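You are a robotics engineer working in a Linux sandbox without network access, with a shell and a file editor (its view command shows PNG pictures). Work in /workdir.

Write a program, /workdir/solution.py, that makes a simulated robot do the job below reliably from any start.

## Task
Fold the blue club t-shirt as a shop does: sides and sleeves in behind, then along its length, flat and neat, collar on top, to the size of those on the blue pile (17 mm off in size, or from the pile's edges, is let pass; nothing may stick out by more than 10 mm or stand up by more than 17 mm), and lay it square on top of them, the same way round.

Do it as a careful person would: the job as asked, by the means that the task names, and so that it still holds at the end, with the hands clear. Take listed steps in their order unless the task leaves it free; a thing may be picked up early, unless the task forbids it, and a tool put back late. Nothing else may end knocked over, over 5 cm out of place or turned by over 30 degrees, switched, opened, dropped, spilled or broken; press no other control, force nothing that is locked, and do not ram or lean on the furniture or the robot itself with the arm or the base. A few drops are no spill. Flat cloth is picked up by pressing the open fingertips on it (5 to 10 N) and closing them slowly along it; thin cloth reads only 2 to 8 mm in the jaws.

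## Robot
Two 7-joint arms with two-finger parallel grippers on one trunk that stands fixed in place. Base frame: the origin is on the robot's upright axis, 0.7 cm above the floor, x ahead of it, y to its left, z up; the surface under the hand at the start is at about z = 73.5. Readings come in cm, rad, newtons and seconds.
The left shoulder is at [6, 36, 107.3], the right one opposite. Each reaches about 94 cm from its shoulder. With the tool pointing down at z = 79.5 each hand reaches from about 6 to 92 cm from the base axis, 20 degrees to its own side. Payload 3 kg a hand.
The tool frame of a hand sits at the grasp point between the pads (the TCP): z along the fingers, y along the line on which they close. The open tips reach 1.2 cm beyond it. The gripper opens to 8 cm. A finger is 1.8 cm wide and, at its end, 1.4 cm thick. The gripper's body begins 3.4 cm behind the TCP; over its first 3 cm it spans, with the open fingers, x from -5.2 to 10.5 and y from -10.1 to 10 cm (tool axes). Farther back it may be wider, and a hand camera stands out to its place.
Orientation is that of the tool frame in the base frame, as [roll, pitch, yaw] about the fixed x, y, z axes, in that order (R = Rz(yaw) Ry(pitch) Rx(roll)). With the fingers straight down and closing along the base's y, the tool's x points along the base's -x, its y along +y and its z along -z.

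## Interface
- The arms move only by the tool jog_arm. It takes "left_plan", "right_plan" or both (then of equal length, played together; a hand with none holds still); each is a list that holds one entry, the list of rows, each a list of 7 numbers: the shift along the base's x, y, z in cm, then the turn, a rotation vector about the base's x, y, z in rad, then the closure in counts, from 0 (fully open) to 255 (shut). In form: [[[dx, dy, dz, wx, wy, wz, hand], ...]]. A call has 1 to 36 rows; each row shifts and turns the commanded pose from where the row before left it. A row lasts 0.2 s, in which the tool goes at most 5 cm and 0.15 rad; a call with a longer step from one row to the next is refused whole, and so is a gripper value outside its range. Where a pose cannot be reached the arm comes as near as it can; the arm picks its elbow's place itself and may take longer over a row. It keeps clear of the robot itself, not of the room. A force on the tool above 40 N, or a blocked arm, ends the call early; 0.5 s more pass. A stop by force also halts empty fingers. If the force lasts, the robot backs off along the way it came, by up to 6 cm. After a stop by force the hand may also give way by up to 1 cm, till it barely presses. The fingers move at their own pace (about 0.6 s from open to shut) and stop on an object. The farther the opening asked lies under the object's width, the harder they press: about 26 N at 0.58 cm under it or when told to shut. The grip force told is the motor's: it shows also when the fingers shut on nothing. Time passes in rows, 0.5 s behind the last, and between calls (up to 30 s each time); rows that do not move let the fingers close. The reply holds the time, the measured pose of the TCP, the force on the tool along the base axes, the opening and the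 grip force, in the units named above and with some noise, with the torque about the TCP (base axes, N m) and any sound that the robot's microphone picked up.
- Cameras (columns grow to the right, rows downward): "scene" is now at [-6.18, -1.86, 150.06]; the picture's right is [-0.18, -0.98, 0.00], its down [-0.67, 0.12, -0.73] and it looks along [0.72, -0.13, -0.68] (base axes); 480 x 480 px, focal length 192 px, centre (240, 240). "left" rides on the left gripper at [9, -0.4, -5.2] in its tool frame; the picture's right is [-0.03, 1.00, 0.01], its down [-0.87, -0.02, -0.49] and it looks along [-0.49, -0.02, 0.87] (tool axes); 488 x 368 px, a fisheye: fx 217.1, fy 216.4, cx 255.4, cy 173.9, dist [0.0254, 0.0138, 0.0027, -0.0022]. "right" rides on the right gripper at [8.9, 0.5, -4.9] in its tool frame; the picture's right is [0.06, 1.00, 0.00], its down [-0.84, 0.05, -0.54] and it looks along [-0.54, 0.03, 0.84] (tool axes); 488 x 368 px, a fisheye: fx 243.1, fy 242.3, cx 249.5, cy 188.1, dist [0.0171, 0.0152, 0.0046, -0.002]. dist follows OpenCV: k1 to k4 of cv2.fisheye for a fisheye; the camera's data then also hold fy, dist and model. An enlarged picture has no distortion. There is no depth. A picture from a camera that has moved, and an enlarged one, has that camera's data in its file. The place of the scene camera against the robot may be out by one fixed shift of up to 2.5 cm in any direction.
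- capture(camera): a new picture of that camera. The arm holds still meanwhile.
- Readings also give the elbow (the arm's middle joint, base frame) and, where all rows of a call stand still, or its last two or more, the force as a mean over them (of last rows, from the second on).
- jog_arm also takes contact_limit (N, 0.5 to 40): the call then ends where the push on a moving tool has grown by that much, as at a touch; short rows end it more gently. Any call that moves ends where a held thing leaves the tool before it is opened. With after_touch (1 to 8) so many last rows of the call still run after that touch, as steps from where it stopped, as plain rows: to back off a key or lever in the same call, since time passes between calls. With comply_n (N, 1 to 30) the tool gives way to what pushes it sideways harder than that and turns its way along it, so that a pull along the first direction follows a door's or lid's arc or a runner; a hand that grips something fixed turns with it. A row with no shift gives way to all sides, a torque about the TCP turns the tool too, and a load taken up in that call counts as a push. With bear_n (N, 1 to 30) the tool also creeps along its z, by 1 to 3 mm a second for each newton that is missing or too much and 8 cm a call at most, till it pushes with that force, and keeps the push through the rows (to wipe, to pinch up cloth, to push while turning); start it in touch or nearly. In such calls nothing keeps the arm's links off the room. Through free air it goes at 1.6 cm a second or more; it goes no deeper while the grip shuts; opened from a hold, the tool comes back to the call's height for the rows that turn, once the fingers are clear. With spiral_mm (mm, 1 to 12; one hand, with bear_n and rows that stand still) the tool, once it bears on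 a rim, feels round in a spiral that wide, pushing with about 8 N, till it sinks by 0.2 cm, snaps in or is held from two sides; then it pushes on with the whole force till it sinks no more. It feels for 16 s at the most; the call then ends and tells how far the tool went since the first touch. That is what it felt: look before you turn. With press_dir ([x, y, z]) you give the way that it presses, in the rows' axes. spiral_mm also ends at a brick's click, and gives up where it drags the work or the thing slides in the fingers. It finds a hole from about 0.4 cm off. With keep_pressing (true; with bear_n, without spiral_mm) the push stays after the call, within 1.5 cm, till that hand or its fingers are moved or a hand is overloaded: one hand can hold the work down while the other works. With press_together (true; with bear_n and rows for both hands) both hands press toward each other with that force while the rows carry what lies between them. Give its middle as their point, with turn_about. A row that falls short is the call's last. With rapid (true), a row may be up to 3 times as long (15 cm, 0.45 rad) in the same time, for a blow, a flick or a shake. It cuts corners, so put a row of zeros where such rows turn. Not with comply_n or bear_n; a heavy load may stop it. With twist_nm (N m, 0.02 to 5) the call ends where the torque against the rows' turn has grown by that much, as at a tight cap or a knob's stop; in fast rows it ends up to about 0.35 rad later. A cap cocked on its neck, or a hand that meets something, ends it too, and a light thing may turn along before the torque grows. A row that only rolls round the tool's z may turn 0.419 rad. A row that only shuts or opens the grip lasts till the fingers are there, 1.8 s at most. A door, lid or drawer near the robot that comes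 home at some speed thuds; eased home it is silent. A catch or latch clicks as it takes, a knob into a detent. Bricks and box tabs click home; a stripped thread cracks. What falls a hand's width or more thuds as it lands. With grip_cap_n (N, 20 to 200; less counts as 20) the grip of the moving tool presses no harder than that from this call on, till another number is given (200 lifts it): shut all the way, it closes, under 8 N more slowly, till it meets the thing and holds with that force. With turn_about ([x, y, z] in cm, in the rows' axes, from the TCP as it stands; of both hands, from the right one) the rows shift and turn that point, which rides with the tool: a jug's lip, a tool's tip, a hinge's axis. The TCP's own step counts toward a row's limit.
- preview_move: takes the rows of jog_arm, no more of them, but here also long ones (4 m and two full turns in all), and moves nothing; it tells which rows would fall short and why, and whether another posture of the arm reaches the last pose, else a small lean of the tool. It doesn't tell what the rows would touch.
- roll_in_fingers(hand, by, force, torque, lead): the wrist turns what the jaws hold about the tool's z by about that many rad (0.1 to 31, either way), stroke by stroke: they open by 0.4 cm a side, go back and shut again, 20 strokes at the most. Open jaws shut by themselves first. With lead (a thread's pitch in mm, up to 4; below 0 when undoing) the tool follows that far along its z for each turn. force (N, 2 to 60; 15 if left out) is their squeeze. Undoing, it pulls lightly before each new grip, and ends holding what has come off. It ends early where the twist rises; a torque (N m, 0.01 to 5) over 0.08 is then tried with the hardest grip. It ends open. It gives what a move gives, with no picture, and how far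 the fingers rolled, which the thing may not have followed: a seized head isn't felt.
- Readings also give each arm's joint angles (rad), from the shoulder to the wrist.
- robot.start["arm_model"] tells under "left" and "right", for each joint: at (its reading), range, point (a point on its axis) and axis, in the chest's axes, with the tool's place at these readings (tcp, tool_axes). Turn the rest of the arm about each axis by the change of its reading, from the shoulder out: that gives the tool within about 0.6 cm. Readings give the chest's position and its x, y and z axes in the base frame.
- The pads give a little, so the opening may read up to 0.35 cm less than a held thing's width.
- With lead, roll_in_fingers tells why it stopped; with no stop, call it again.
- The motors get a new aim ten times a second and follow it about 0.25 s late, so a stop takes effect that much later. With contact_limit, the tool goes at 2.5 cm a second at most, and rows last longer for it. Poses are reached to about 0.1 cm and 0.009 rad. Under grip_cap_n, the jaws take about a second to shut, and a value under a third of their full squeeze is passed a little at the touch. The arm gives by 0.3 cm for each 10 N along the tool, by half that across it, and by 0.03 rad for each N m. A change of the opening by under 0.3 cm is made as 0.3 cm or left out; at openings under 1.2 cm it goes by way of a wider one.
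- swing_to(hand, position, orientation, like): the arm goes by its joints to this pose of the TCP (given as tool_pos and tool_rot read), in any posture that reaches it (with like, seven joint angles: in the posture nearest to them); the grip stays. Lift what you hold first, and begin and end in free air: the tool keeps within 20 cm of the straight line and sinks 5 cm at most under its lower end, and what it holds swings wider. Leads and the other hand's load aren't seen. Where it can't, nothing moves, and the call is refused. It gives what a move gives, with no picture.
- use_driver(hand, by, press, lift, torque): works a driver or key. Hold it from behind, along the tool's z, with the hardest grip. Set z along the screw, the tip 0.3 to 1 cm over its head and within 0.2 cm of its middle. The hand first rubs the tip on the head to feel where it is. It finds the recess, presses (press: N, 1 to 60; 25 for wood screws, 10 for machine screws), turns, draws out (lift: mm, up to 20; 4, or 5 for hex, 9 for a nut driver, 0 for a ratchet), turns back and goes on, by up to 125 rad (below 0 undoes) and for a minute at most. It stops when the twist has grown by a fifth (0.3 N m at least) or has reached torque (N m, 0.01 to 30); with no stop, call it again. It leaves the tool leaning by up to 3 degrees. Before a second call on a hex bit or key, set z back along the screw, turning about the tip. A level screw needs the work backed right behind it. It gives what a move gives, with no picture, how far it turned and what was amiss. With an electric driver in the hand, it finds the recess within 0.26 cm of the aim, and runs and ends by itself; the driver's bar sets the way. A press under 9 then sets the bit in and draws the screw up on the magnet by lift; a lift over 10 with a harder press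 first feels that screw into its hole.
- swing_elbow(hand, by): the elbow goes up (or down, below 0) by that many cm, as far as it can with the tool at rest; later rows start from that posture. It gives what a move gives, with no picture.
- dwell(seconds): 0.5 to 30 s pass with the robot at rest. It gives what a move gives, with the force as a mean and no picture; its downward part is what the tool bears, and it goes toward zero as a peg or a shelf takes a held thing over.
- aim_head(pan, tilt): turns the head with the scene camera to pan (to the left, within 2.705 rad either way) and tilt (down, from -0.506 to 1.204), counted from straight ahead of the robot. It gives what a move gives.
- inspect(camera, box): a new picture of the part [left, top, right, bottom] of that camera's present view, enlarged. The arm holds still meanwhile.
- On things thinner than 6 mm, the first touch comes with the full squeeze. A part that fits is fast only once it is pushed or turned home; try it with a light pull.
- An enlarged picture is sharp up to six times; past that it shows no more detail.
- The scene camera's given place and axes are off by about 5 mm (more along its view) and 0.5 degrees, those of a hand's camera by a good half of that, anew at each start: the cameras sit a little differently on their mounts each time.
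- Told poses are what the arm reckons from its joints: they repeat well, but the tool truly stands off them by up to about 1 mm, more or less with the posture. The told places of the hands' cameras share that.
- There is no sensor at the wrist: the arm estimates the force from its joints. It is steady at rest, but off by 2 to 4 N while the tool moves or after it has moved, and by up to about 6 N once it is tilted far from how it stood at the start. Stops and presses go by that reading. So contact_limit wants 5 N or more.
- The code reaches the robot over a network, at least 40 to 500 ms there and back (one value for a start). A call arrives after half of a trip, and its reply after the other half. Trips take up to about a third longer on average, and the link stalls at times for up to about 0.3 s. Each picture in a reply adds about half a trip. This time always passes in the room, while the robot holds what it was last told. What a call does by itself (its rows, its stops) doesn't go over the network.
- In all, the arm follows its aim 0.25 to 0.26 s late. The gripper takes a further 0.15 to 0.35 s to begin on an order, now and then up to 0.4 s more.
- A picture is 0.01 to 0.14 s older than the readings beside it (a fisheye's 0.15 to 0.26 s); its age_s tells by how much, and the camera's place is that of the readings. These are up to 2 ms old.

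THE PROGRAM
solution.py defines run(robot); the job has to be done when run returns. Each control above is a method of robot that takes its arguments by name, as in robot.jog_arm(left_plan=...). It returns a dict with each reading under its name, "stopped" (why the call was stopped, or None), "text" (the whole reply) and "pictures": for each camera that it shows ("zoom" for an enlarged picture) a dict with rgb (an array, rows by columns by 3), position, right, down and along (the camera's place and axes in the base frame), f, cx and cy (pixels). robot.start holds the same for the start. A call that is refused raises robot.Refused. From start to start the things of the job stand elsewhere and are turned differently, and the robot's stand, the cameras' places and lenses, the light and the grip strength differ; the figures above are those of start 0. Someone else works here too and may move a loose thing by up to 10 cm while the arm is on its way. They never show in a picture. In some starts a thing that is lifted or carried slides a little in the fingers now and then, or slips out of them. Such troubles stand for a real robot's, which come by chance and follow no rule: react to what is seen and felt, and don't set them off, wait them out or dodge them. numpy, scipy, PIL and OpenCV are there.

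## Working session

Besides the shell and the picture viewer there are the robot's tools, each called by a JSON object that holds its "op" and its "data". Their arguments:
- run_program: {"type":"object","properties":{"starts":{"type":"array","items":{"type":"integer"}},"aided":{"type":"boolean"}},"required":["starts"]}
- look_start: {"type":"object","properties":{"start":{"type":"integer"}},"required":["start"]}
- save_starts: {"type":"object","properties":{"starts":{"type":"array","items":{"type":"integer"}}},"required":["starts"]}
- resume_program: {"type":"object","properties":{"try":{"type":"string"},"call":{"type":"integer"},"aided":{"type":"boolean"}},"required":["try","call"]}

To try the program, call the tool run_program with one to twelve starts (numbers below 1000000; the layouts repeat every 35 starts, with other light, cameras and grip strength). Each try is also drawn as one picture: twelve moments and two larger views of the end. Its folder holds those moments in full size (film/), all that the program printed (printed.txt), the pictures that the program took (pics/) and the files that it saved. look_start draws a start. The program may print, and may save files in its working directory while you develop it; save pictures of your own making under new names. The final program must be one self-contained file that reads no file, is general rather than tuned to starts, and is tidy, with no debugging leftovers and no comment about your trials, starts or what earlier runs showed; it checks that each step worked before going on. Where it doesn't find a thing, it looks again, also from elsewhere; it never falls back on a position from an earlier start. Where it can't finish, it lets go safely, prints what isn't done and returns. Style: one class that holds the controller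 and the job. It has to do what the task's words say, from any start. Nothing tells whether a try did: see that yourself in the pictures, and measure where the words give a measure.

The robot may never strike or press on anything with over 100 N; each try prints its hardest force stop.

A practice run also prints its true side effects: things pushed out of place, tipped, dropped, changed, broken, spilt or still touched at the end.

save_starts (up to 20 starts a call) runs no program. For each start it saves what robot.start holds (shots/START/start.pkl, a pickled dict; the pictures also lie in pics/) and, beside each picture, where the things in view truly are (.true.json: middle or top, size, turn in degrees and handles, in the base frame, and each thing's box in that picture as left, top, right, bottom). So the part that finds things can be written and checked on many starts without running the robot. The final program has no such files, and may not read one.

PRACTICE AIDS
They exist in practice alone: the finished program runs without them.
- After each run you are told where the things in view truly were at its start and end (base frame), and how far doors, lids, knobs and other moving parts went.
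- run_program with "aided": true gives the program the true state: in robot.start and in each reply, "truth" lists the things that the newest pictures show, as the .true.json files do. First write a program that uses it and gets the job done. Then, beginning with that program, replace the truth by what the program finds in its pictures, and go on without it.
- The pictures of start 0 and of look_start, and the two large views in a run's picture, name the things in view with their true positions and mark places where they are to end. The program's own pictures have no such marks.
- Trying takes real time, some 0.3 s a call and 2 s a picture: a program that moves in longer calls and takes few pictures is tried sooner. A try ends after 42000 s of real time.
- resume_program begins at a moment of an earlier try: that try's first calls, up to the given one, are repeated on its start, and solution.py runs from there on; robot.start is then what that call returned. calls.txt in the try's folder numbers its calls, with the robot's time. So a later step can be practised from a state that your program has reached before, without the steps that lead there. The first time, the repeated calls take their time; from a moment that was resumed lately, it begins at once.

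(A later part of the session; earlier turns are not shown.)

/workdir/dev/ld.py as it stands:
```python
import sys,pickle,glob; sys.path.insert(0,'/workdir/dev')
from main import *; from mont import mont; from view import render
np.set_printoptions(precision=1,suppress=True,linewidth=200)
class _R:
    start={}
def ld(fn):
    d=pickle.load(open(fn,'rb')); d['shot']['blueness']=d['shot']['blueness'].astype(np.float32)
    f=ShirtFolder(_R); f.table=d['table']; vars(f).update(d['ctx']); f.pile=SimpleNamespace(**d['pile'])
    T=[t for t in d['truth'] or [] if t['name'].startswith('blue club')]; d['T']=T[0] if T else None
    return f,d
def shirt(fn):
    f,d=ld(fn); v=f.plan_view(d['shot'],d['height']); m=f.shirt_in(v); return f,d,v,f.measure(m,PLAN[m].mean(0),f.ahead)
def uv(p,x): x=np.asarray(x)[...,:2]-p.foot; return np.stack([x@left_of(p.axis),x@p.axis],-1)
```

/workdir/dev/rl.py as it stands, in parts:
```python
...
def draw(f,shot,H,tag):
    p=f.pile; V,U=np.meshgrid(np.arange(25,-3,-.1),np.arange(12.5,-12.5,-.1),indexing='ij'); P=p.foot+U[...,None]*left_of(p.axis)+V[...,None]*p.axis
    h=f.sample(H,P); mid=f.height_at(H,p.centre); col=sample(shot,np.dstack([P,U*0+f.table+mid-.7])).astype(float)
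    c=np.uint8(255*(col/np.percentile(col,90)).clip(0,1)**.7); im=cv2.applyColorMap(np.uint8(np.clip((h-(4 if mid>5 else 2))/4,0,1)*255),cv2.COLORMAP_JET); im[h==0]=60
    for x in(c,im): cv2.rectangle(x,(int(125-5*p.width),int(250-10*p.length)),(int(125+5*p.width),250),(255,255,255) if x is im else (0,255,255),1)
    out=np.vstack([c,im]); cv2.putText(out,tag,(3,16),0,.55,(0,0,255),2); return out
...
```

{"op": "run_program", "data": {"starts": [82,89,90,93,101,103,104,106,111,115], "aided": true}}

```text
start 82: the program ran to its end; ended at 1057 s after 495 calls; force stops 1, the hardest at 40 N; side effects: club tee is still touched; picture: runs/049_start82/film.png
truly, at the start (base frame, cm): blue club t-shirt middle [55.8, -2.8, 76.2], its own corners (two of the hem, then the upper outer ends) [[57.6, -3.4, 73.8], [54.0, 2.2, 73.8], [51.6, 5.7, 74.2], [62.7, -9.9, 73.8]], the middle of its top edge [55.3, 8.7, 73.8], 24% lying open; folded club t-shirt middle [46.1, -32.5, 76.7]; folded club t-shirt middle [45.6, -33.2, 74.6]; green cleaner bottle middle [58.1, 49.7, 78.3], turned -65.0 degrees; pink leader spool middle [47.9, 47.5, 75.6], turned -122.0 degrees; white swab tube middle [56.6, 56.0, 77.3], turned -78.0 degrees
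truly, at the end (base frame, cm): blue club t-shirt middle [56.8, -19.7, 80.7], its own corners (two of the hem, then the upper outer ends) [[53.6, -8.7, 73.8], [58.8, -8.5, 73.8], [56.8, -17.0, 76.1], [49.7, -18.1, 76.4]], the middle of its top edge [53.6, -19.6, 89.5], 16% lying open; folded club t-shirt middle [45.8, -32.5, 76.1]; folded club t-shirt middle [45.5, -33.2, 74.5]; pink leader spool middle [47.9, 47.5, 75.6], turned -122.0 degrees; green cleaner bottle middle [58.1, 49.7, 78.3], turned -65.0 degrees; red spare spool middle [38.6, 50.5, 75.6], turned -109.0 degrees

start 89: the program ran to its end; ended at 999 s after 502 calls; force stops 1, the hardest at 40 N; side effects: club tee is still touched; picture: runs/049_start89/film.png
truly, at the start (base frame, cm): blue club t-shirt middle [50.5, -0.9, 76.6], its own corners (two of the hem, then the upper outer ends) [[52.1, -2.0, 74.1], [50.1, 4.4, 74.1], [48.8, 8.4, 74.5], [55.2, -9.6, 74.1]], the middle of its top edge [53.1, 10.3, 74.1], 24% lying open; folded club t-shirt middle [52.8, -42.1, 77.0]; folded club t-shirt middle [52.0, -41.9, 75.0]; green cleaner bottle middle [65.6, 42.5, 78.6], turned -50.0 degrees; pink leader spool middle [49.5, 43.6, 75.9], turned -112.0 degrees; blue washer tub middle [35.9, 40.2, 76.0], turned -125.0 degrees; amber oil dropper middle [56.7, 47.0, 78.2], turned -106.0 degrees; red spare spool middle [42.3, 44.0, 75.9], turned -99.0 degrees
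truly, at the end (base frame, cm): blue club t-shirt middle [53.7, 16.6, 80.9], its own corners (two of the hem, then the upper outer ends) [[57.0, 29.6, 94.7], [57.1, 30.5, 95.3], [55.9, 9.6, 75.6], [54.3, 12.4, 74.1]], the middle of its top edge [54.3, 1.5, 74.2], 24% lying open; green cleaner bottle middle [65.6, 42.5, 78.6], turned -50.0 degrees; pink leader spool middle [49.5, 43.6, 75.9], turned -112.0 degrees; amber oil dropper middle [56.7, 47.0, 78.2], turned -106.0 degrees; red spare spool middle [42.3, 44.0, 75.9], turned -99.0 degrees; white swab tube middle [60.5, 52.0, 77.6], turned -140.0 degrees; purple wax stick middle [50.0, 51.2, 76.8], turned -76.0 degrees; blue washer tub middle [35.9, 40.2, 76.0], turned -125.0 degrees; yellow grease jar middle [43.3, 53.5, 76.0], turned -145.0 degrees; orange bearing carton middle [33.6, 49.7, 76.1], turned -66.0 degrees; folded club t-shirt middle [52.0, -41.9, 74.8]; folded club t-shirt middle [52.8, -41.9, 76.5]

start 90: the program ran to its end; ended at 491 s after 248 calls; force stops 0; side effects: none; picture: runs/049_start90/film.png
truly, at the start (base frame, cm): blue club t-shirt middle [49.6, -3.4, 76.8], its own corners (two of the hem, then the upper outer ends) [[51.5, -3.9, 74.3], [47.6, 1.5, 74.3], [45.2, 5.0, 74.7], [56.8, -10.2, 74.3]], the middle of its top edge [48.7, 8.1, 74.3], 24% lying open; folded club t-shirt middle [54.5, -38.9, 77.2]; folded club t-shirt middle [54.4, -39.7, 75.2]; pink leader spool middle [59.1, 42.8, 76.1], turned -134.0 degrees; red spare spool middle [54.9, 50.1, 76.1], turned -126.0 degrees; blue washer tub middle [36.9, 49.4, 76.2], turned -146.0 degrees; green cleaner bottle middle [70.2, 47.3, 78.8], turned -68.0 degrees; amber oil dropper middle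 [59.6, 54.1, 78.4], turned -92.0 degrees; purple wax stick middle [53.6, 56.2, 77.0], turned -119.0 degrees; yellow grease jar middle [48.0, 56.2, 76.2], turned -64.0 degrees; orange bearing carton middle [37.2, 56.6, 76.3], turned -80.0 degrees
truly, at the end (base frame, cm): blue club t-shirt middle [52.8, -39.6, 78.5], its own corners (two of the hem, then the upper outer ends) [[58.6, -31.7, 78.3], [60.9, -37.8, 78.1], [52.2, -38.6, 77.9], [55.3, -39.1, 79.7]], the middle of its top edge [63.4, -33.8, 78.5], 28% lying open; folded club t-shirt middle [54.3, -39.0, 76.6]; pink leader spool middle [59.1, 42.8, 76.1], turned -134.0 degrees; green cleaner bottle middle [70.2, 47.3, 78.8], turned -68.0 degrees; folded club t-shirt middle [54.4, -39.8, 75.0]; red spare spool middle [54.9, 50.1, 76.1], turned -126.0 degrees; amber oil dropper middle [59.6, 54.1, 78.4], turned -92.0 degrees; purple wax stick middle [53.6, 56.2, 77.0], turned -119.0 degrees; white swab tube middle [70.9, 56.8, 77.8], turned -76.0 degrees; yellow grease jar middle [48.0, 56.2, 76.2], turned -64.0 degrees; blue washer tub middle [36.9, 49.4, 76.2], turned -146.0 degrees; orange bearing carton middle [37.2, 56.6, 76.3], turned -80.0 degrees

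start 93: the program ran to its end; ended at 480 s after 236 calls; force stops 0; side effects: none; picture: runs/049_start93/film.png
truly, at the start (base frame, cm): blue club t-shirt middle [51.0, 2.1, 77.7], its own corners (two of the hem, then the upper outer ends) [[52.7, 1.3, 75.2], [49.8, 7.3, 75.3], [47.9, 11.1, 75.7], [56.9, -5.8, 75.2]], the middle of its top edge [51.9, 13.5, 75.3], 24% lying open; folded club t-shirt middle [46.4, -31.1, 78.1]; folded club t-shirt middle [46.0, -31.8, 76.1]; pink leader spool middle [59.6, 39.1, 77.0], turned -70.0 degrees; green cleaner bottle middle [70.3, 40.1, 79.7], turned -55.0 degrees; red spare spool middle [47.7, 41.9, 77.0], turned -64.0 degrees; blue washer tub middle [41.8, 45.1, 77.1], turned -100.0 degrees
truly, at the end (base frame, cm): blue club t-shirt middle [45.0, -31.2, 79.4], its own corners (two of the hem, then the upper outer ends) [[56.1, -26.3, 79.7], [54.0, -31.4, 78.8], [44.1, -29.5, 78.8], [47.5, -35.1, 79.4]], the middle of its top edge [55.8, -28.7, 79.5], 26% lying open; pink leader spool middle [59.6, 39.1, 77.0], turned -70.0 degrees; green cleaner bottle middle [70.3, 40.1, 79.7], turned -55.0 degrees; purple wax stick middle [54.0, 54.1, 77.9], turned -153.0 degrees; red spare spool middle [47.7, 41.9, 77.0], turned -64.0 degrees; folded club t-shirt middle [46.0, -31.2, 77.5]; amber oil dropper middle [61.8, 57.0, 79.3], turned -106.0 degrees; white swab tube middle [73.0, 51.1, 78.7], turned -70.0 degrees; folded club t-shirt middle [45.9, -31.8, 75.9]; yellow grease jar middle [45.2, 51.4, 77.1], turned -105.0 degrees; blue washer tub middle [41.8, 45.1, 77.1], turned -100.0 degrees; orange bearing carton middle [37.9, 58.2, 77.2], turned -92.0 degrees

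start 101: the program ran to its end; ended at 571 s after 305 calls; force stops 0; side effects: none; picture: runs/049_start101/film.png
truly, at the start (base frame, cm): blue club t-shirt middle [71.3, -5.0, 76.9], its own corners (two of the hem, then the upper outer ends) [[73.1, -5.6, 74.4], [69.3, -0.1, 74.5], [66.9, 3.4, 74.9], [78.3, -11.9, 74.4]], the middle of its top edge [70.5, 6.4, 74.5], 24% lying open; folded club t-shirt middle [59.8, -44.6, 77.3]; folded club t-shirt middle [60.2, -45.3, 75.3]; blue washer tub middle [61.5, 36.0, 76.3], turned -78.0 degrees; red spare spool middle [66.5, 41.1, 76.2], turned -61.0 degrees; pink leader spool middle [80.7, 34.5, 76.2], turned -126.0 degrees; amber oil dropper middle [79.9, 41.2, 78.5], turned -111.0 degrees; orange bearing carton middle [60.6, 48.8, 76.4], turned -127.0 degrees; purple wax stick middle [75.4, 46.5, 77.1], turned -93.0 degrees
truly, at the end (base frame, cm): blue club t-shirt middle [59.1, -45.8, 78.5], its own corners (two of the hem, then the upper outer ends) [[58.9, -37.8, 78.3], [63.4, -36.9, 78.7], [60.3, -42.4, 78.1], [65.7, -44.4, 79.0]], the middle of its top edge [63.8, -34.5, 78.5], 28% lying open; blue washer tub middle [61.5, 36.0, 76.3], turned -78.0 degrees; folded club t-shirt middle [59.7, -44.8, 76.7]; red spare spool middle [66.5, 41.1, 76.2], turned -61.0 degrees; folded club t-shirt middle [60.1, -45.4, 75.1]; orange bearing carton middle [60.6, 48.8, 76.4], turned -127.0 degrees; yellow grease jar middle [69.4, 49.8, 76.3], turned -149.0 degrees; purple wax stick middle [75.4, 46.5, 77.1], turned -93.0 degrees; amber oil dropper middle [79.9, 41.2, 78.5], turned -111.0 degrees; pink leader spool middle [80.7, 34.5, 76.2], turned -126.0 degrees; green cleaner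 bottle middle [91.1, 33.3, 78.9], turned -95.0 degrees; white swab tube middle [94.6, 42.8, 77.9], turned -99.0 degrees

start 103: the program ran to its end; ended at 484 s after 247 calls; force stops 0; side effects: none; picture: runs/049_start103/film.png
truly, at the start (base frame, cm): blue club t-shirt middle [57.6, 6.7, 76.5], its own corners (two of the hem, then the upper outer ends) [[59.4, 5.9, 74.1], [56.3, 11.8, 74.1], [54.2, 15.5, 74.5], [63.9, -0.9, 74.0]], the middle of its top edge [58.1, 18.2, 74.1], 24% lying open; folded club t-shirt middle [53.3, -40.9, 76.9]; folded club t-shirt middle [53.0, -41.7, 74.9]; pink leader spool middle [48.9, 43.1, 75.8], turned -71.0 degrees; red spare spool middle [40.2, 44.3, 75.8], turned -41.0 degrees; blue washer tub middle [34.3, 41.6, 75.9], turned -99.0 degrees
truly, at the end (base frame, cm): blue club t-shirt middle [52.0, -41.1, 78.1], its own corners (two of the hem, then the upper outer ends) [[60.6, -37.6, 78.2], [62.4, -40.9, 78.1], [54.6, -36.2, 78.0], [56.5, -44.2, 79.0]], the middle of its top edge [62.3, -35.7, 78.4], 28% lying open; folded club t-shirt middle [53.0, -41.0, 76.3]; folded club t-shirt middle [52.9, -41.7, 74.7]; pink leader spool middle [48.9, 43.1, 75.8], turned -71.0 degrees; green cleaner bottle middle [54.4, 54.7, 78.5], turned -36.0 degrees; red spare spool middle [40.2, 44.3, 75.8], turned -41.0 degrees; white swab tube middle [59.0, 59.1, 77.5], turned -92.0 degrees; amber oil dropper middle [47.5, 58.6, 78.2], turned -112.0 degrees; purple wax stick middle [41.6, 54.0, 76.7], turned -65.0 degrees; blue washer tub middle [34.3, 41.6, 75.9], turned -99.0 degrees; yellow grease jar middle [35.5, 57.2, 75.9], turned -66.0 degrees; orange bearing carton middle [29.1, 51.1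, 76.0], turned -75.0 degrees

start 104: the program ran to its end; ended at 473 s after 245 calls; force stops 0; side effects: none; picture: runs/049_start104/film.png
truly, at the start (base frame, cm): blue club t-shirt middle [72.1, 6.8, 76.4], its own corners (two of the hem, then the upper outer ends) [[73.8, 5.8, 73.9], [71.5, 12.1, 74.0], [70.0, 16.0, 74.4], [77.3, -1.6, 73.9]], the middle of its top edge [74.2, 18.1, 74.0], 24% lying open; folded club t-shirt middle [73.1, -34.5, 76.8]; folded club t-shirt middle [72.7, -35.3, 74.8]; red spare spool middle [49.8, 44.3, 75.7], turned -98.0 degrees; blue washer tub middle [38.8, 43.2, 75.8], turned -72.0 degrees; pink leader spool middle [55.0, 49.2, 75.7], turned -78.0 degrees; yellow grease jar middle [47.7, 53.7, 75.8], turned -45.0 degrees
truly, at the end (base frame, cm): blue club t-shirt middle [71.4, -35.2, 78.1], its own corners (two of the hem, then the upper outer ends) [[80.2, -28.1, 78.0], [78.7, -35.0, 77.5], [72.9, -31.0, 77.8], [74.4, -39.1, 79.0]], the middle of its top edge [83.3, -32.2, 78.1], 28% lying open; red spare spool middle [49.8, 44.3, 75.7], turned -98.0 degrees; pink leader spool middle [55.0, 49.2, 75.7], turned -78.0 degrees; folded club t-shirt middle [72.9, -34.6, 76.2]; green cleaner bottle middle [62.1, 55.6, 78.4], turned -86.0 degrees; folded club t-shirt middle [72.7, -35.3, 74.6]; purple wax stick middle [52.5, 57.3, 76.6], turned -80.0 degrees; yellow grease jar middle [47.7, 53.7, 75.8], turned -45.0 degrees; blue washer tub middle [38.8, 43.2, 75.8], turned -72.0 degrees; amber oil dropper middle [60.7, 62.4, 78.0], turned -102.0 degrees; white swab tube middle [70.4, 61.8, 77.4], turned -79.0 degrees; orange bearing carton middle [36.7, 54.9, 75.9], turned -88.0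 degrees

start 106: the program ran to its end; ended at 580 s after 323 calls; force stops 0; side effects: none; picture: runs/049_start106/film.png
truly, at the start (base frame, cm): blue club t-shirt middle [63.2, -6.4, 77.7], its own corners (two of the hem, then the upper outer ends) [[64.8, -7.5, 75.3], [62.8, -1.1, 75.3], [61.6, 2.9, 75.7], [67.9, -15.1, 75.2]], the middle of its top edge [65.9, 4.8, 75.3], 24% lying open; folded club t-shirt middle [47.5, -40.4, 78.1]; folded club t-shirt middle [46.7, -40.7, 76.1]; red spare spool middle [58.7, 40.7, 77.0], turned -98.0 degrees; pink leader spool middle [66.8, 40.9, 77.0], turned -50.0 degrees; blue washer tub middle [52.2, 46.8, 77.1], turned -73.0 degrees; amber oil dropper middle [68.0, 48.4, 79.3], turned -86.0 degrees; yellow grease jar middle [56.0, 51.8, 77.1], turned -139.0 degrees
truly, at the end (base frame, cm): blue club t-shirt middle [45.0, -39.1, 79.2], its own corners (two of the hem, then the upper outer ends) [[52.7, -41.0, 78.5], [51.2, -43.1, 78.4], [48.0, -35.3, 78.8], [46.8, -42.0, 79.2]], the middle of its top edge [55.7, -46.1, 80.1], 28% lying open; red spare spool middle [58.7, 40.7, 77.0], turned -98.0 degrees; pink leader spool middle [66.8, 40.9, 77.0], turned -50.0 degrees; folded club t-shirt middle [47.2, -40.2, 77.4]; blue washer tub middle [52.2, 46.8, 77.1], turned -73.0 degrees; amber oil dropper middle [68.0, 48.4, 79.3], turned -86.0 degrees; folded club t-shirt middle [46.7, -40.7, 75.9]; yellow grease jar middle [56.0, 51.8, 77.1], turned -139.0 degrees; purple wax stick middle [63.0, 54.4, 77.9], turned -60.0 degrees; green cleaner bottle middle [75.9, 47.3, 79.7], turned -130.0 degrees; orange bearing carton middle [50.2, 56.9, 77.2], turned -80.0 degrees; white swab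 tube middle [80.5, 53.7, 78.7], turned -40.0 degrees

start 111: the program ran to its end; ended at 420 s after 218 calls; force stops 0; side effects: none; picture: runs/049_start111/film.png
truly, at the start (base frame, cm): blue club t-shirt middle [62.7, 4.8, 77.5], its own corners (two of the hem, then the upper outer ends) [[64.4, 3.9, 75.1], [61.6, 10.0, 75.1], [59.7, 13.7, 75.5], [68.6, -3.1, 75.1]], the middle of its top edge [63.7, 16.2, 75.1], 24% lying open; folded club t-shirt middle [65.0, -30.8, 78.0]; folded club t-shirt middle [64.2, -31.1, 75.9]; green cleaner bottle middle [72.8, 44.9, 79.6], turned -89.0 degrees; red spare spool middle [53.2, 49.0, 76.9], turned -84.0 degrees
truly, at the end (base frame, cm): blue club t-shirt middle [63.3, -29.9, 79.4], its own corners (two of the hem, then the upper outer ends) [[73.5, -32.2, 79.2], [68.0, -36.7, 78.9], [66.7, -28.9, 79.6], [63.7, -35.5, 79.8]], the middle of its top edge [74.6, -35.0, 79.3], 29% lying open; folded club t-shirt middle [64.9, -30.7, 77.4]; red spare spool middle [53.2, 49.0, 76.9], turned -84.0 degrees; amber oil dropper middle [65.2, 56.8, 79.2], turned -97.0 degrees; green cleaner bottle middle [72.8, 44.9, 79.6], turned -89.0 degrees; purple wax stick middle [60.3, 58.0, 77.8], turned -120.0 degrees; pink leader spool middle [67.7, 49.4, 76.9], turned -141.0 degrees; folded club t-shirt middle [64.2, -31.0, 75.8]; white swab tube middle [71.0, 56.7, 78.6], turned -107.0 degrees; yellow grease jar middle [53.9, 61.9, 77.0], turned -95.0 degrees; orange bearing carton middle [47.6, 58.0, 77.1], turned -104.0 degrees; blue washer tub middle [42.6, 49.3, 77.0], turned -135.0 degrees

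start 115: the program ran to its end; ended at 433 s after 245 calls; force stops 1, the hardest at 40 N; side effects: none; picture: runs/049_start115/film.png
truly, at the start (base frame, cm): blue club t-shirt middle [64.6, -7.0, 76.8], its own corners (two of the hem, then the upper outer ends) [[66.5, -6.6, 74.3], [60.6, -3.5, 74.3], [56.8, -1.6, 74.7], [74.1, -9.8, 74.3]], the middle of its top edge [58.5, 2.8, 74.4], 24% lying open; folded club t-shirt middle [68.4, -42.3, 77.2]; blue washer tub middle [42.0, 30.0, 76.2], turned -51.0 degrees; pink leader spool middle [49.2, 35.0, 76.1], turned -59.0 degrees; folded club t-shirt middle [67.9, -42.9, 75.2]; green cleaner bottle middle [62.2, 38.6, 78.8], turned -67.0 degrees; red spare spool middle [41.5, 36.8, 76.1], turned -55.0 degrees; purple wax stick middle [47.4, 44.6, 77.0], turned -89.0 degrees; amber oil dropper middle [58.8, 48.9, 78.4], turned -94.0 degrees
truly, at the end (base frame, cm): blue club t-shirt middle [67.5, -42.3, 78.5], its own corners (two of the hem, then the upper outer ends) [[76.5, -39.0, 78.4], [77.9, -43.9, 78.8], [69.6, -38.2, 78.2], [70.8, -46.5, 78.6]], the middle of its top edge [79.3, -42.2, 78.6], 28% lying open; green cleaner bottle middle [62.2, 38.6, 78.8], turned -67.0 degrees; folded club t-shirt middle [68.3, -42.3, 76.6]; pink leader spool middle [49.2, 35.0, 76.1], turned -59.0 degrees; amber oil dropper middle [58.8, 48.9, 78.4], turned -94.0 degrees; folded club t-shirt middle [67.8, -42.9, 75.0]; white swab tube middle [67.1, 49.8, 77.8], turned -119.0 degrees; purple wax stick middle [47.4, 44.6, 77.0], turned -89.0 degrees; blue washer tub middle [42.0, 30.0, 76.2], turned -51.0 degrees; red spare spool middle [41.5, 36.8, 76.1], turned -55.0 degrees; yellow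 grease jar middle [41.7, 47.4, 76.2], turned -101.0 degrees; orange bearing carton middle [34.0, 45.0, 76.3], turned -39.0 degrees
```

```bash
cd /workdir; python3 dev/brief.py 049 | sed 's/ hem \[[^]]*\] foldc \[[^]]*\] //g; s/would fall short[^)]*)//g' | cut -c1-1800; for r in runs/049_*; do echo -n "$(awk '{print $5":"$1}' $r/arm.txt | sort -n | head -1) "; done; sed -i 's/(4 if mid>5 else 2)/3.5/' dev/rl.py; python3 dev/rl.py 10 - $(for r in runs/049_*; do ls $r/hm_03*; done) $(for r in runs/049_*; do ls $r/hm_0[3-6]* 2>/dev/null | tail -1; done)
```

```text
82:  h2.60 P D Ly HEM (0 .61.46 42) SH (1 .49.39 42) sL (1 .48.60 41) s (1 .67.48 41) sL (0 .59.64 41) s (1 .66.61 41) TUG (1 .66.62 42) cal-0.1 (1 .67.62 42) FS FS FL C >230:stopped in row 1 (right hand): the force on the tool passed its limit at 40 N (the readings are from after the stop); the commande SQ max 6.7 top 6.8 neck [-2.3 21.1] {[-0.1 0.2] s -1.7 L23.1 W17.3 e0.8 b 1.0} tw max 6.3 top 6.5 neck [-1.1 21.7] {[-0.1 0.1] s -2.1 L23.4 W17.5 e0.7 b 0.9} tw max 6.0 top 6.2 neck [ 0.7 21.6] {[0. 0.] s -1.1 L23.5 W17.6 e0.6 b 0.7} <forced redo.> go OFF max 6.0 top 6.2 neck [ 0.7 21.6] D <the trailing shirt was not seen.> D <the trailing shirt was not seen.> D <the trailing shirt was not seen.> D <the trailing shirt was not seen.> D <the trailing shirt was not seen.> D <the trailing shirt was not seen.> D <the trailing shirt was not seen.> D <the trailing shirt was not seen.> D <the trailing shirt was not seen.> D <the trailing shirt was not seen.> D <the trailing shirt was not seen.> D <the trailing shirt was not seen.> D <the trailing shirt was not seen.> D <the trailing shirt was not seen.> D <the trailing shirt was not seen.> D <the trailing shirt was not seen.> D <the trailing shirt was not seen.> D <the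 trailing shirt was not seen.> D <the trailing shirt was not seen.> D <the trailing shirt was not seen.> D <the trailing shirt was not seen.> D <the trailing shirt was not seen.> D <the trailing shirt was not seen.> D <the trailing shirt was not seen.> D <the trailing shirt was not seen.> D <the trailing shirt was not seen.> D <the trailing shirt was not seen.> D <the trailing shirt was not seen.> D <the trailing shirt was not seen.> D <the trailing shirt was not seen.> D <the trailing shirt was not seen.> D <STOP limit> n493 t1056 real5406
89: >10:stopped in row 24 (left hand): the force on the tool passed its limit at 40 N (the readings are from after the stop); the commande  h3.60 P D Ly HEM (1 .52.54 44) SH (1 .54.48 43) sL (1 .53.60 42) s (1 .64.61 42) TUG (1 .64.61 43) cal0.7 (1 .65.62 42) FS FS FL C w0.87 SQ max 6.3 top 6.7 neck [-1.2 21.3] {[0.2 0.6] s -0.6 L22.5 W19.2 e0.6 b 0.8} tw max 6.2 top 6.4 neck [-1.3 21.4] {[-0.1 0.3] s 0.8 L23.0 W19.2 e0.5 b 0.8} <forced redo.> go OFF max 6.1 top 6.4 neck [-1.3 21.4] D <no trailing corner was seen.> D <no trailing corner was seen.> D <no trailing corner was seen.> D <no trailing corner was seen.> D <no trailing corner was seen.> D <no trailing corner was seen.> D <no trailing corner was seen.> D <no trailing corner was seen.> D <no trailing corner was seen.> D <no trailing corner was seen.> D <no trailing corner was seen.> D <no trailing corner was seen.> D <no trailing corner was seen.> D <no trailing corner was seen.> D <no trailing corner was seen.> D <no trailing corner was seen.> D <no trailing corner was seen.> D <no trailing corner was seen.> D <no trailing corner was seen.> D <no trailing corner was seen.> D <no trailing corner was seen.> D <no trailing corner was seen.> D <no trailing corner was seen.> D <no trailing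 corner was seen.> D <no trailing corner was seen.> D <no trailing corner was seen.> D <no trailing corner was seen.> D <no trailing corner was seen.> D <no trailing corner was seen.> D <no trailing corner was seen.> D <no trailing corner was seen.> D <no trailing corner was seen.> D <no trailing corner was seen.> D Ly P D Ly <STOP limit> n500 t998 real5448
90:  h3.60 P D Ly HEM (1 .53.53 44) SH (1 .49.41 43) sL (1 .49.65 42) s (1 .66.64 42) TUG (1 .66.64 43) cal0.8 (1 .66.64 43) FS FS FL C w0.96 SQ max 6.6 top 6.5 neck [-1.3 21. ] {[ 0. -0.5] s -3.4 L22.3 W18.2 e0.7 b 0.8} tw max 6.3 top 6.4 neck [-1.1 21.4] {[ 0.1 -0.2] s -1.4 L22.6 W18.2 e0.3 b 0.8} <The shirt lies folded on the pile.> go n246 t490 real2641
93:  h3.30 P D Ly HEM (1 .53.52 43) SH (1 .47.48 44) sL (1 .47.65 42) s (1 .64.65 42) cal0.6 (1 .64.65 42) FS FS FL C w1.02 SQ max 6.3 top 6.8 neck [-0.5 18.9] {[-0.7 -1.6] s -2.0 L22.2 W18.3 e1.9 b 0.7} tw max 6.1 top 6.1 neck [ 1.1 20.9] {[-0.2 -0.1] s 0.1 L21.9 W18.1 e0.5 b 0.6} <The shirt lies folded on the pile.> go n234 t479 real2781
101:  h3.60 P D Ly HEM (0 .53.53 41) SH (1 .50.44 44) sL (1 .49.64 42) s (1 .66.52 42) sL (1 .52.65 43) s (1 .66.65 42) TUG (1 .66.65 44) cal0.8 (1 .66.66 43) FS FS FL C w0.88 SQ max 6.4 top 6.2 neck [-2.2 21.8] {[-0.8 0.1] s 0.9 L22.5 W17.7 e0.8 b 0.6} tw max 6.2 top 6.3 neck [-1.6 21.8] {[-0.8 -0.1] s 1.0 L22.9 W17.7 e0.8 b 0.6} tw max 6.4 top 6.2 neck [-1.4 21.7] {[-0.8 -0.1] s 0.7 L22.9 W17.5 e0.8 b 0.8} tw max 6.3 top 6.2 neck [-0.4 21.8] {[-0.5 -0.1] s 1.2 L23.2 W17.5 e0.6 b 0.9} <The shirt lies folded on the pile.> go n303 t570 real2992
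103:  h3.70 P D Ly HEM (0 .58.58 43) SH (1 .51.48 44) sL (1 .49.64 43) s (1 .67.64 43) TUG (1 .67.64 44) cal1.1 (1 .67.65 43) FS FS FL C w0.83 SQ max 6.4 top 6.4 neck [-0.1 22.2] {[-0.4 0.6] s -0.8 L22.8 W18.1 e0.7 b 0.9} tw max 6.2 top 6.1 neck [ 1.9 21. ] {[ 0.5 -0.1] s 2.2 L22.5 W18.3 e0.5 b 1.0} <The shirt lies folded on the pile.> go n245 t483 real2708
104:  h2.90 P D Ly HEM (0 .65.53 36) SH (1 .47.49 43) sL (1 .45.63 42) s (1 .64.64 42) TUG (1 .64.64 43) cal0.2 (1 .64.64 43) FS >134:left hand  FS FL C w1.11 SQ max 7.0 top 6.7 neck [-0.9 21. ] {[ 0.1 -0.4] s -4.7 L22.6 W17.9 e0.9 b 1.3} tw max 6.4 top 6.1 neck [-0.8 21.4] {[-0.1 -0.2] s -2.8 L22.8 W18.2 e0.5 b 1.0} <The shirt lies folded on the pile.> go n243 t472 real2698
106:  h3.20 P D Ly HEM (0 .64.64 43) SH <the pinch caught no cloth.> (0 .66.65 43) SH (1 .48.45 43) sL (1 .48.65 42) s (1 .65.53 42) sL (1 .61.66 42) s (1 .66.66 42) cal0.6 (1 .66.66 42) FS FS >186:right hand  FL C w0.94 SQ max 6.1 top 6.4 neck [-1.8 20.8] {[-0.2 -1.2] s 0.8 L23.0 W17.3 e1.4 b 0.6} tw max 5.8 top 6.1 neck [-1.8 20.5] {[-0.2 -1.4] s 0.6 L23.2 W17.5 e1.6 b 0.6} tw max 6.1 top 6.0 neck [-2. 20.8] {[-0.2 -0.6] s 0.4 L23.8 W17.5 e1.2 b 1.0} tw max 5.9 top 5.9 neck [-2.2 20.9] {[-0.2 -0.7] s -0.1 L23.8 W17.5 e1.2 b 0.8} <The shirt lies folded on the pile.> go n321 t580 real3314
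111:  h3.70 P D Ly HEM (1 .60.57 44) SH (1 .48.51 44) sL (1 .47.67 42) s (1 .66.65 42) cal1.0 (1 .66.65 42) FS FS FL C w1.04 SQ max 6.6 top 6.2 neck [ 1.5 21.2] {[-0.3 -0.4] s -0.3 L22.9 W18.3 e0.5 b 0.9} <The shirt lies folded on the pile.> go n216 t420 real2269
115:  h3.10 P D Ly HEM (1 .69.58 40) SH (1 .50.48 43) sL (1 .49.64 42) s (1 .68.64 42) TUG (1 .69.64 43) cal0.4 (1 .68.64 43) FS >137:left hand  FS FL C >199:stopped in row 1 (right hand): the force on the tool passed its limit at 40 N (the readings are from after the stop); the commande SQ max 6.2 top 6.3 neck [-0.8 22.3] {[-0.5 0.5] s 0.7 L22.2 W18.4 e0.8 b 0.5} tw max 6.1 top 6.2 neck [-0.4 22.1] {[-0.2 0.2] s 0.9 L22.3 W18.4 e0.5 b 0.5} <The shirt lies folded on the pile.> go n243 t432 real2655
19:237 29:212 31:222 18:308 20:10 39:230 24:257 25:30 18:226 20:203 
```

View /tmp/m.png

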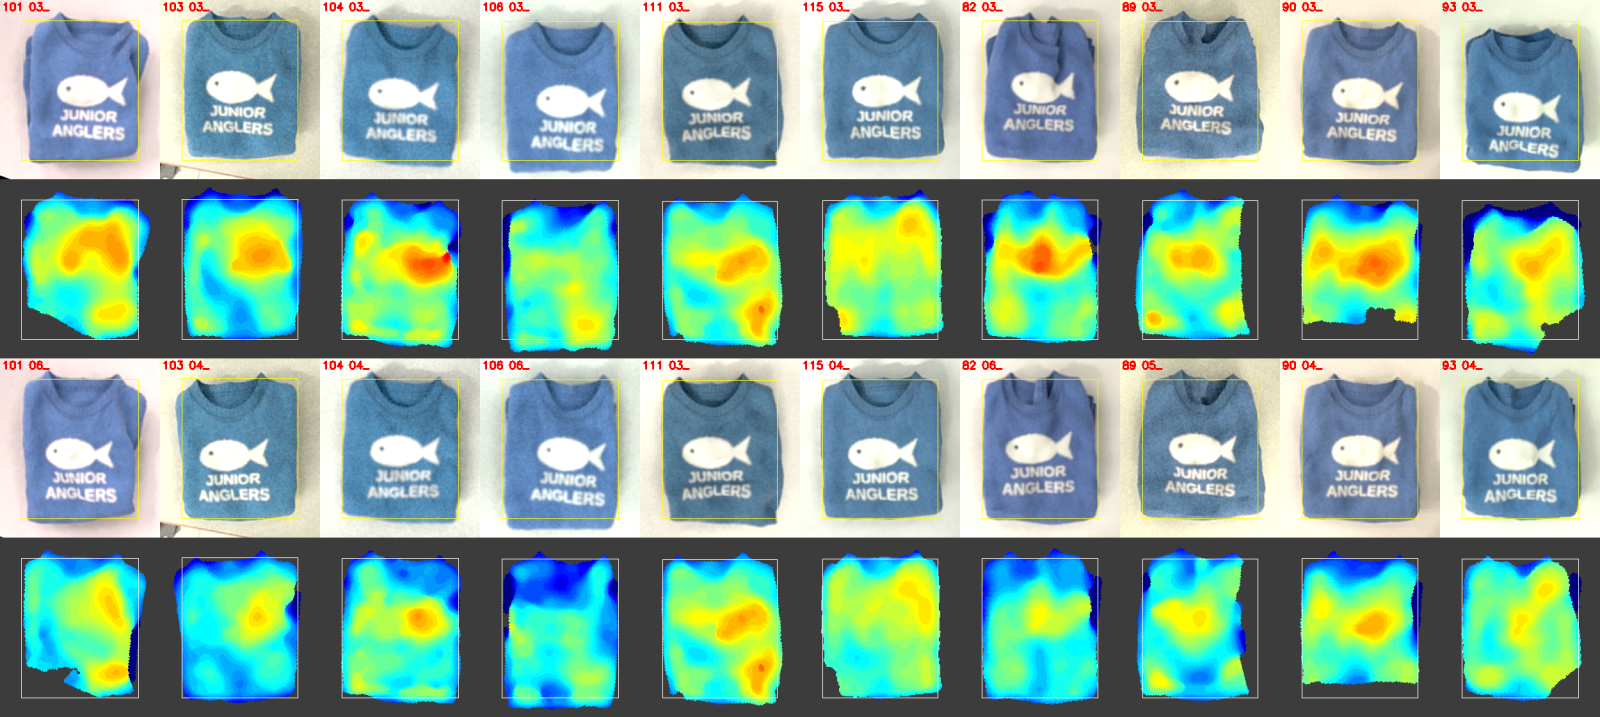

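```bash
cd /workdir && cp dev/main.py dev/main_049.py; head -8 runs/049_start89/arm.txt | cut -c1-110; sed -n 8,13p runs/049_start89/calls.txt | cut -c1-260; head -5 runs/049_start89/log.txt | cut -c1-200; grep -h -m1 "changed by" runs/049_*/log.txt | cut -c1-150; cat > dev/fin.py <<'E'
# fin.py COLS runs -> last top view of the stack (enhanced) + oblique views, from pics/
import sys,glob,json,cv2,numpy as np
ims=[]
for r in sys.argv[2:]:
    fs=sorted(glob.glob(r+'/pics/*right.png'))[-3:]; col=[]
    for fn in fs[-1:]:
        im=cv2.imread(fn).astype(float); b=np.log((im[...,0]+6)/(im[...,2]+6)); m=np.uint8(b-np.percentile(b,30)>.4); n,l,st,c=cv2.connectedComponentsWithStats(m); x,y=c[1+st[1:,4].argmax()]
        M=np.float32([[1.5,0,195-1.5*x],[0,1.5,195-1.5*y]]); o=cv2.warpAffine(im,M,(390,390),flags=cv2.INTER_CUBIC); g=np.median(im[m>0].max(1))
        col.append(np.uint8((o/g*150).clip(0,255)))
    o=np.vstack(col); cv2.putText(o,r.split('start')[1],(3,20),0,.7,(0,0,255),2); ims.append(o)
n=int(sys.argv[1]); ims+=[ims[0]*0]*(-len(ims)%n); cv2.imwrite('/tmp/m.png',np.vstack([np.hstack(ims[i:i+n]) for i in range(0,len(ims),n)]))
E
ls runs/049_start101/pics | tail -8; python3 dev/sk.py runs/049_start{101,89,82,106}; cp /tmp/m.png /tmp/a.png; python3 dev/fin.py 1 runs/049_start101; python3 - <<'E'
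import cv2,glob,numpy as np
a=cv2.imread('/tmp/a.png'); h=a.shape[0]; b=cv2.resize(cv2.imread('/tmp/m.png'),(h,h)); z=cv2.resize(cv2.imread(sorted(glob.glob('runs/049_start101/pics/*zoom*.png'))[-1]),(h,h))
cv2.imwrite('/tmp/m.png',np.hstack([a,b,z]))
E
```

```text
2 jog_a t2.7 wall 99 [47.  23.  33.   0.  -0.2 -0. ] e[  8.  35. 140.] q[ 0.3 -0.2  0.   2.3  0.1  1.3  0.3] |
9 jog_a t10.8 wall 29 [46.  24.6  4.9  0.  -0.  -0. ] e[ 23.  32. 135.] q[ 0.3  0.3  0.   2.6 -0.   0.2  0.3] 
10 jog_a t16.4 wall 29 [46.  24.6  1.7  0.  -0.  -0. ] e[ 25.  31. 133.] q[ 0.3  0.4  0.   2.6 -0.   0.1  0.3]
11 jog_a t20.9 wall 29 [56.  46.  30.1 -1.6 -0.  -0. ] e[ 12.  38. 139.] q[ 0.2 -0.1 -0.4  2.2 -0.   1.  -1.7]
12 jog_a t23.2 wall 29 [55.9 46.  30.  -1.6 -0.  -0. ] e[ 11.  38. 139.] q[ 0.2 -0.1 -0.4  2.2 -0.   1.  -1.7]
15 jog_a t27.1 wall 31 [55.9 46.  30.  -1.6 -0.  -0. ] e[ 11.  38. 139.] q[ 0.2 -0.1 -0.4  2.2 -0.   1.  -1.7]
18 jog_a t30.9 wall 28 [55.9 46.  30.  -1.6 -0.  -0. ] e[ 11.  38. 139.] q[ 0.2 -0.1 -0.4  2.2 -0.   1.  -1.7]
21 jog_a t33.9 wall 29 [55.9 46.  30.  -1.6 -0.  -0. ] e[ 11.  38. 139.] q[ 0.2 -0.1 -0.4  2.2 -0.   1.  -1.7]
8 8.0 s capture
9 10.8 s jog_arm
10 16.4 s jog_arm
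11 20.9 s jog_arm
12 23.2 s jog_arm
13 24.7 s dwell
survey n0 t0 real0
      > 10 jog_arm stopped in row 24 (left hand): the force on the tool passed its limit at 40 N (the readings are from after the stop); the commande
    relief 1  n23 mid 3.6 med 3.4 max 4.4 [4. 2.]
    table 73.98 yaw -4.8 near 24.5 mat 37.5 origin [38.5  1.6] pile c[ 53.1 -41.9] a-58.7 L21.8 W18.0 h3.60 e[ 53.  -40.3] ea-58.7
      swing 30 right [ 0.5 -0.4  0.3  2.4 -0.2  0.9 -2.3]
341_right.json
341_right.png
344_right.json
344_right.png
348_scene.json
348_scene.png
349_zoom.json
349_zoom.png
049_start101 parcel-strip axis 5.1 foldslope 8.0 L21.2 W17.8 neck [ 0.8 20.4] hem [-3.7 19.8 -2.2 21. ] strip neck [ 1.1 42.4] turn 90
049_start89 parcel-strip axis -0.7 foldslope -1.7 L21.3 W19.3 neck [ 0.1 20.8] hem [-2.6 19.7  4.4 19.2] strip neck [-0.3 42.1] turn -90
049_start82 parcel-strip axis -2.5 foldslope -5.6 L21.0 W17.8 neck [-0.6 20.1] hem [-0.3 19.5  3.7 17.8] strip neck [-1.2 41.7] turn 90
049_start106 parcel-strip axis -0.1 foldslope 1.7 L20.8 W17.0 neck [ 1.5 20.5] hem [-0.1 19.   3.1 19.1] strip neck [ 1.4 42. ] turn 90
```

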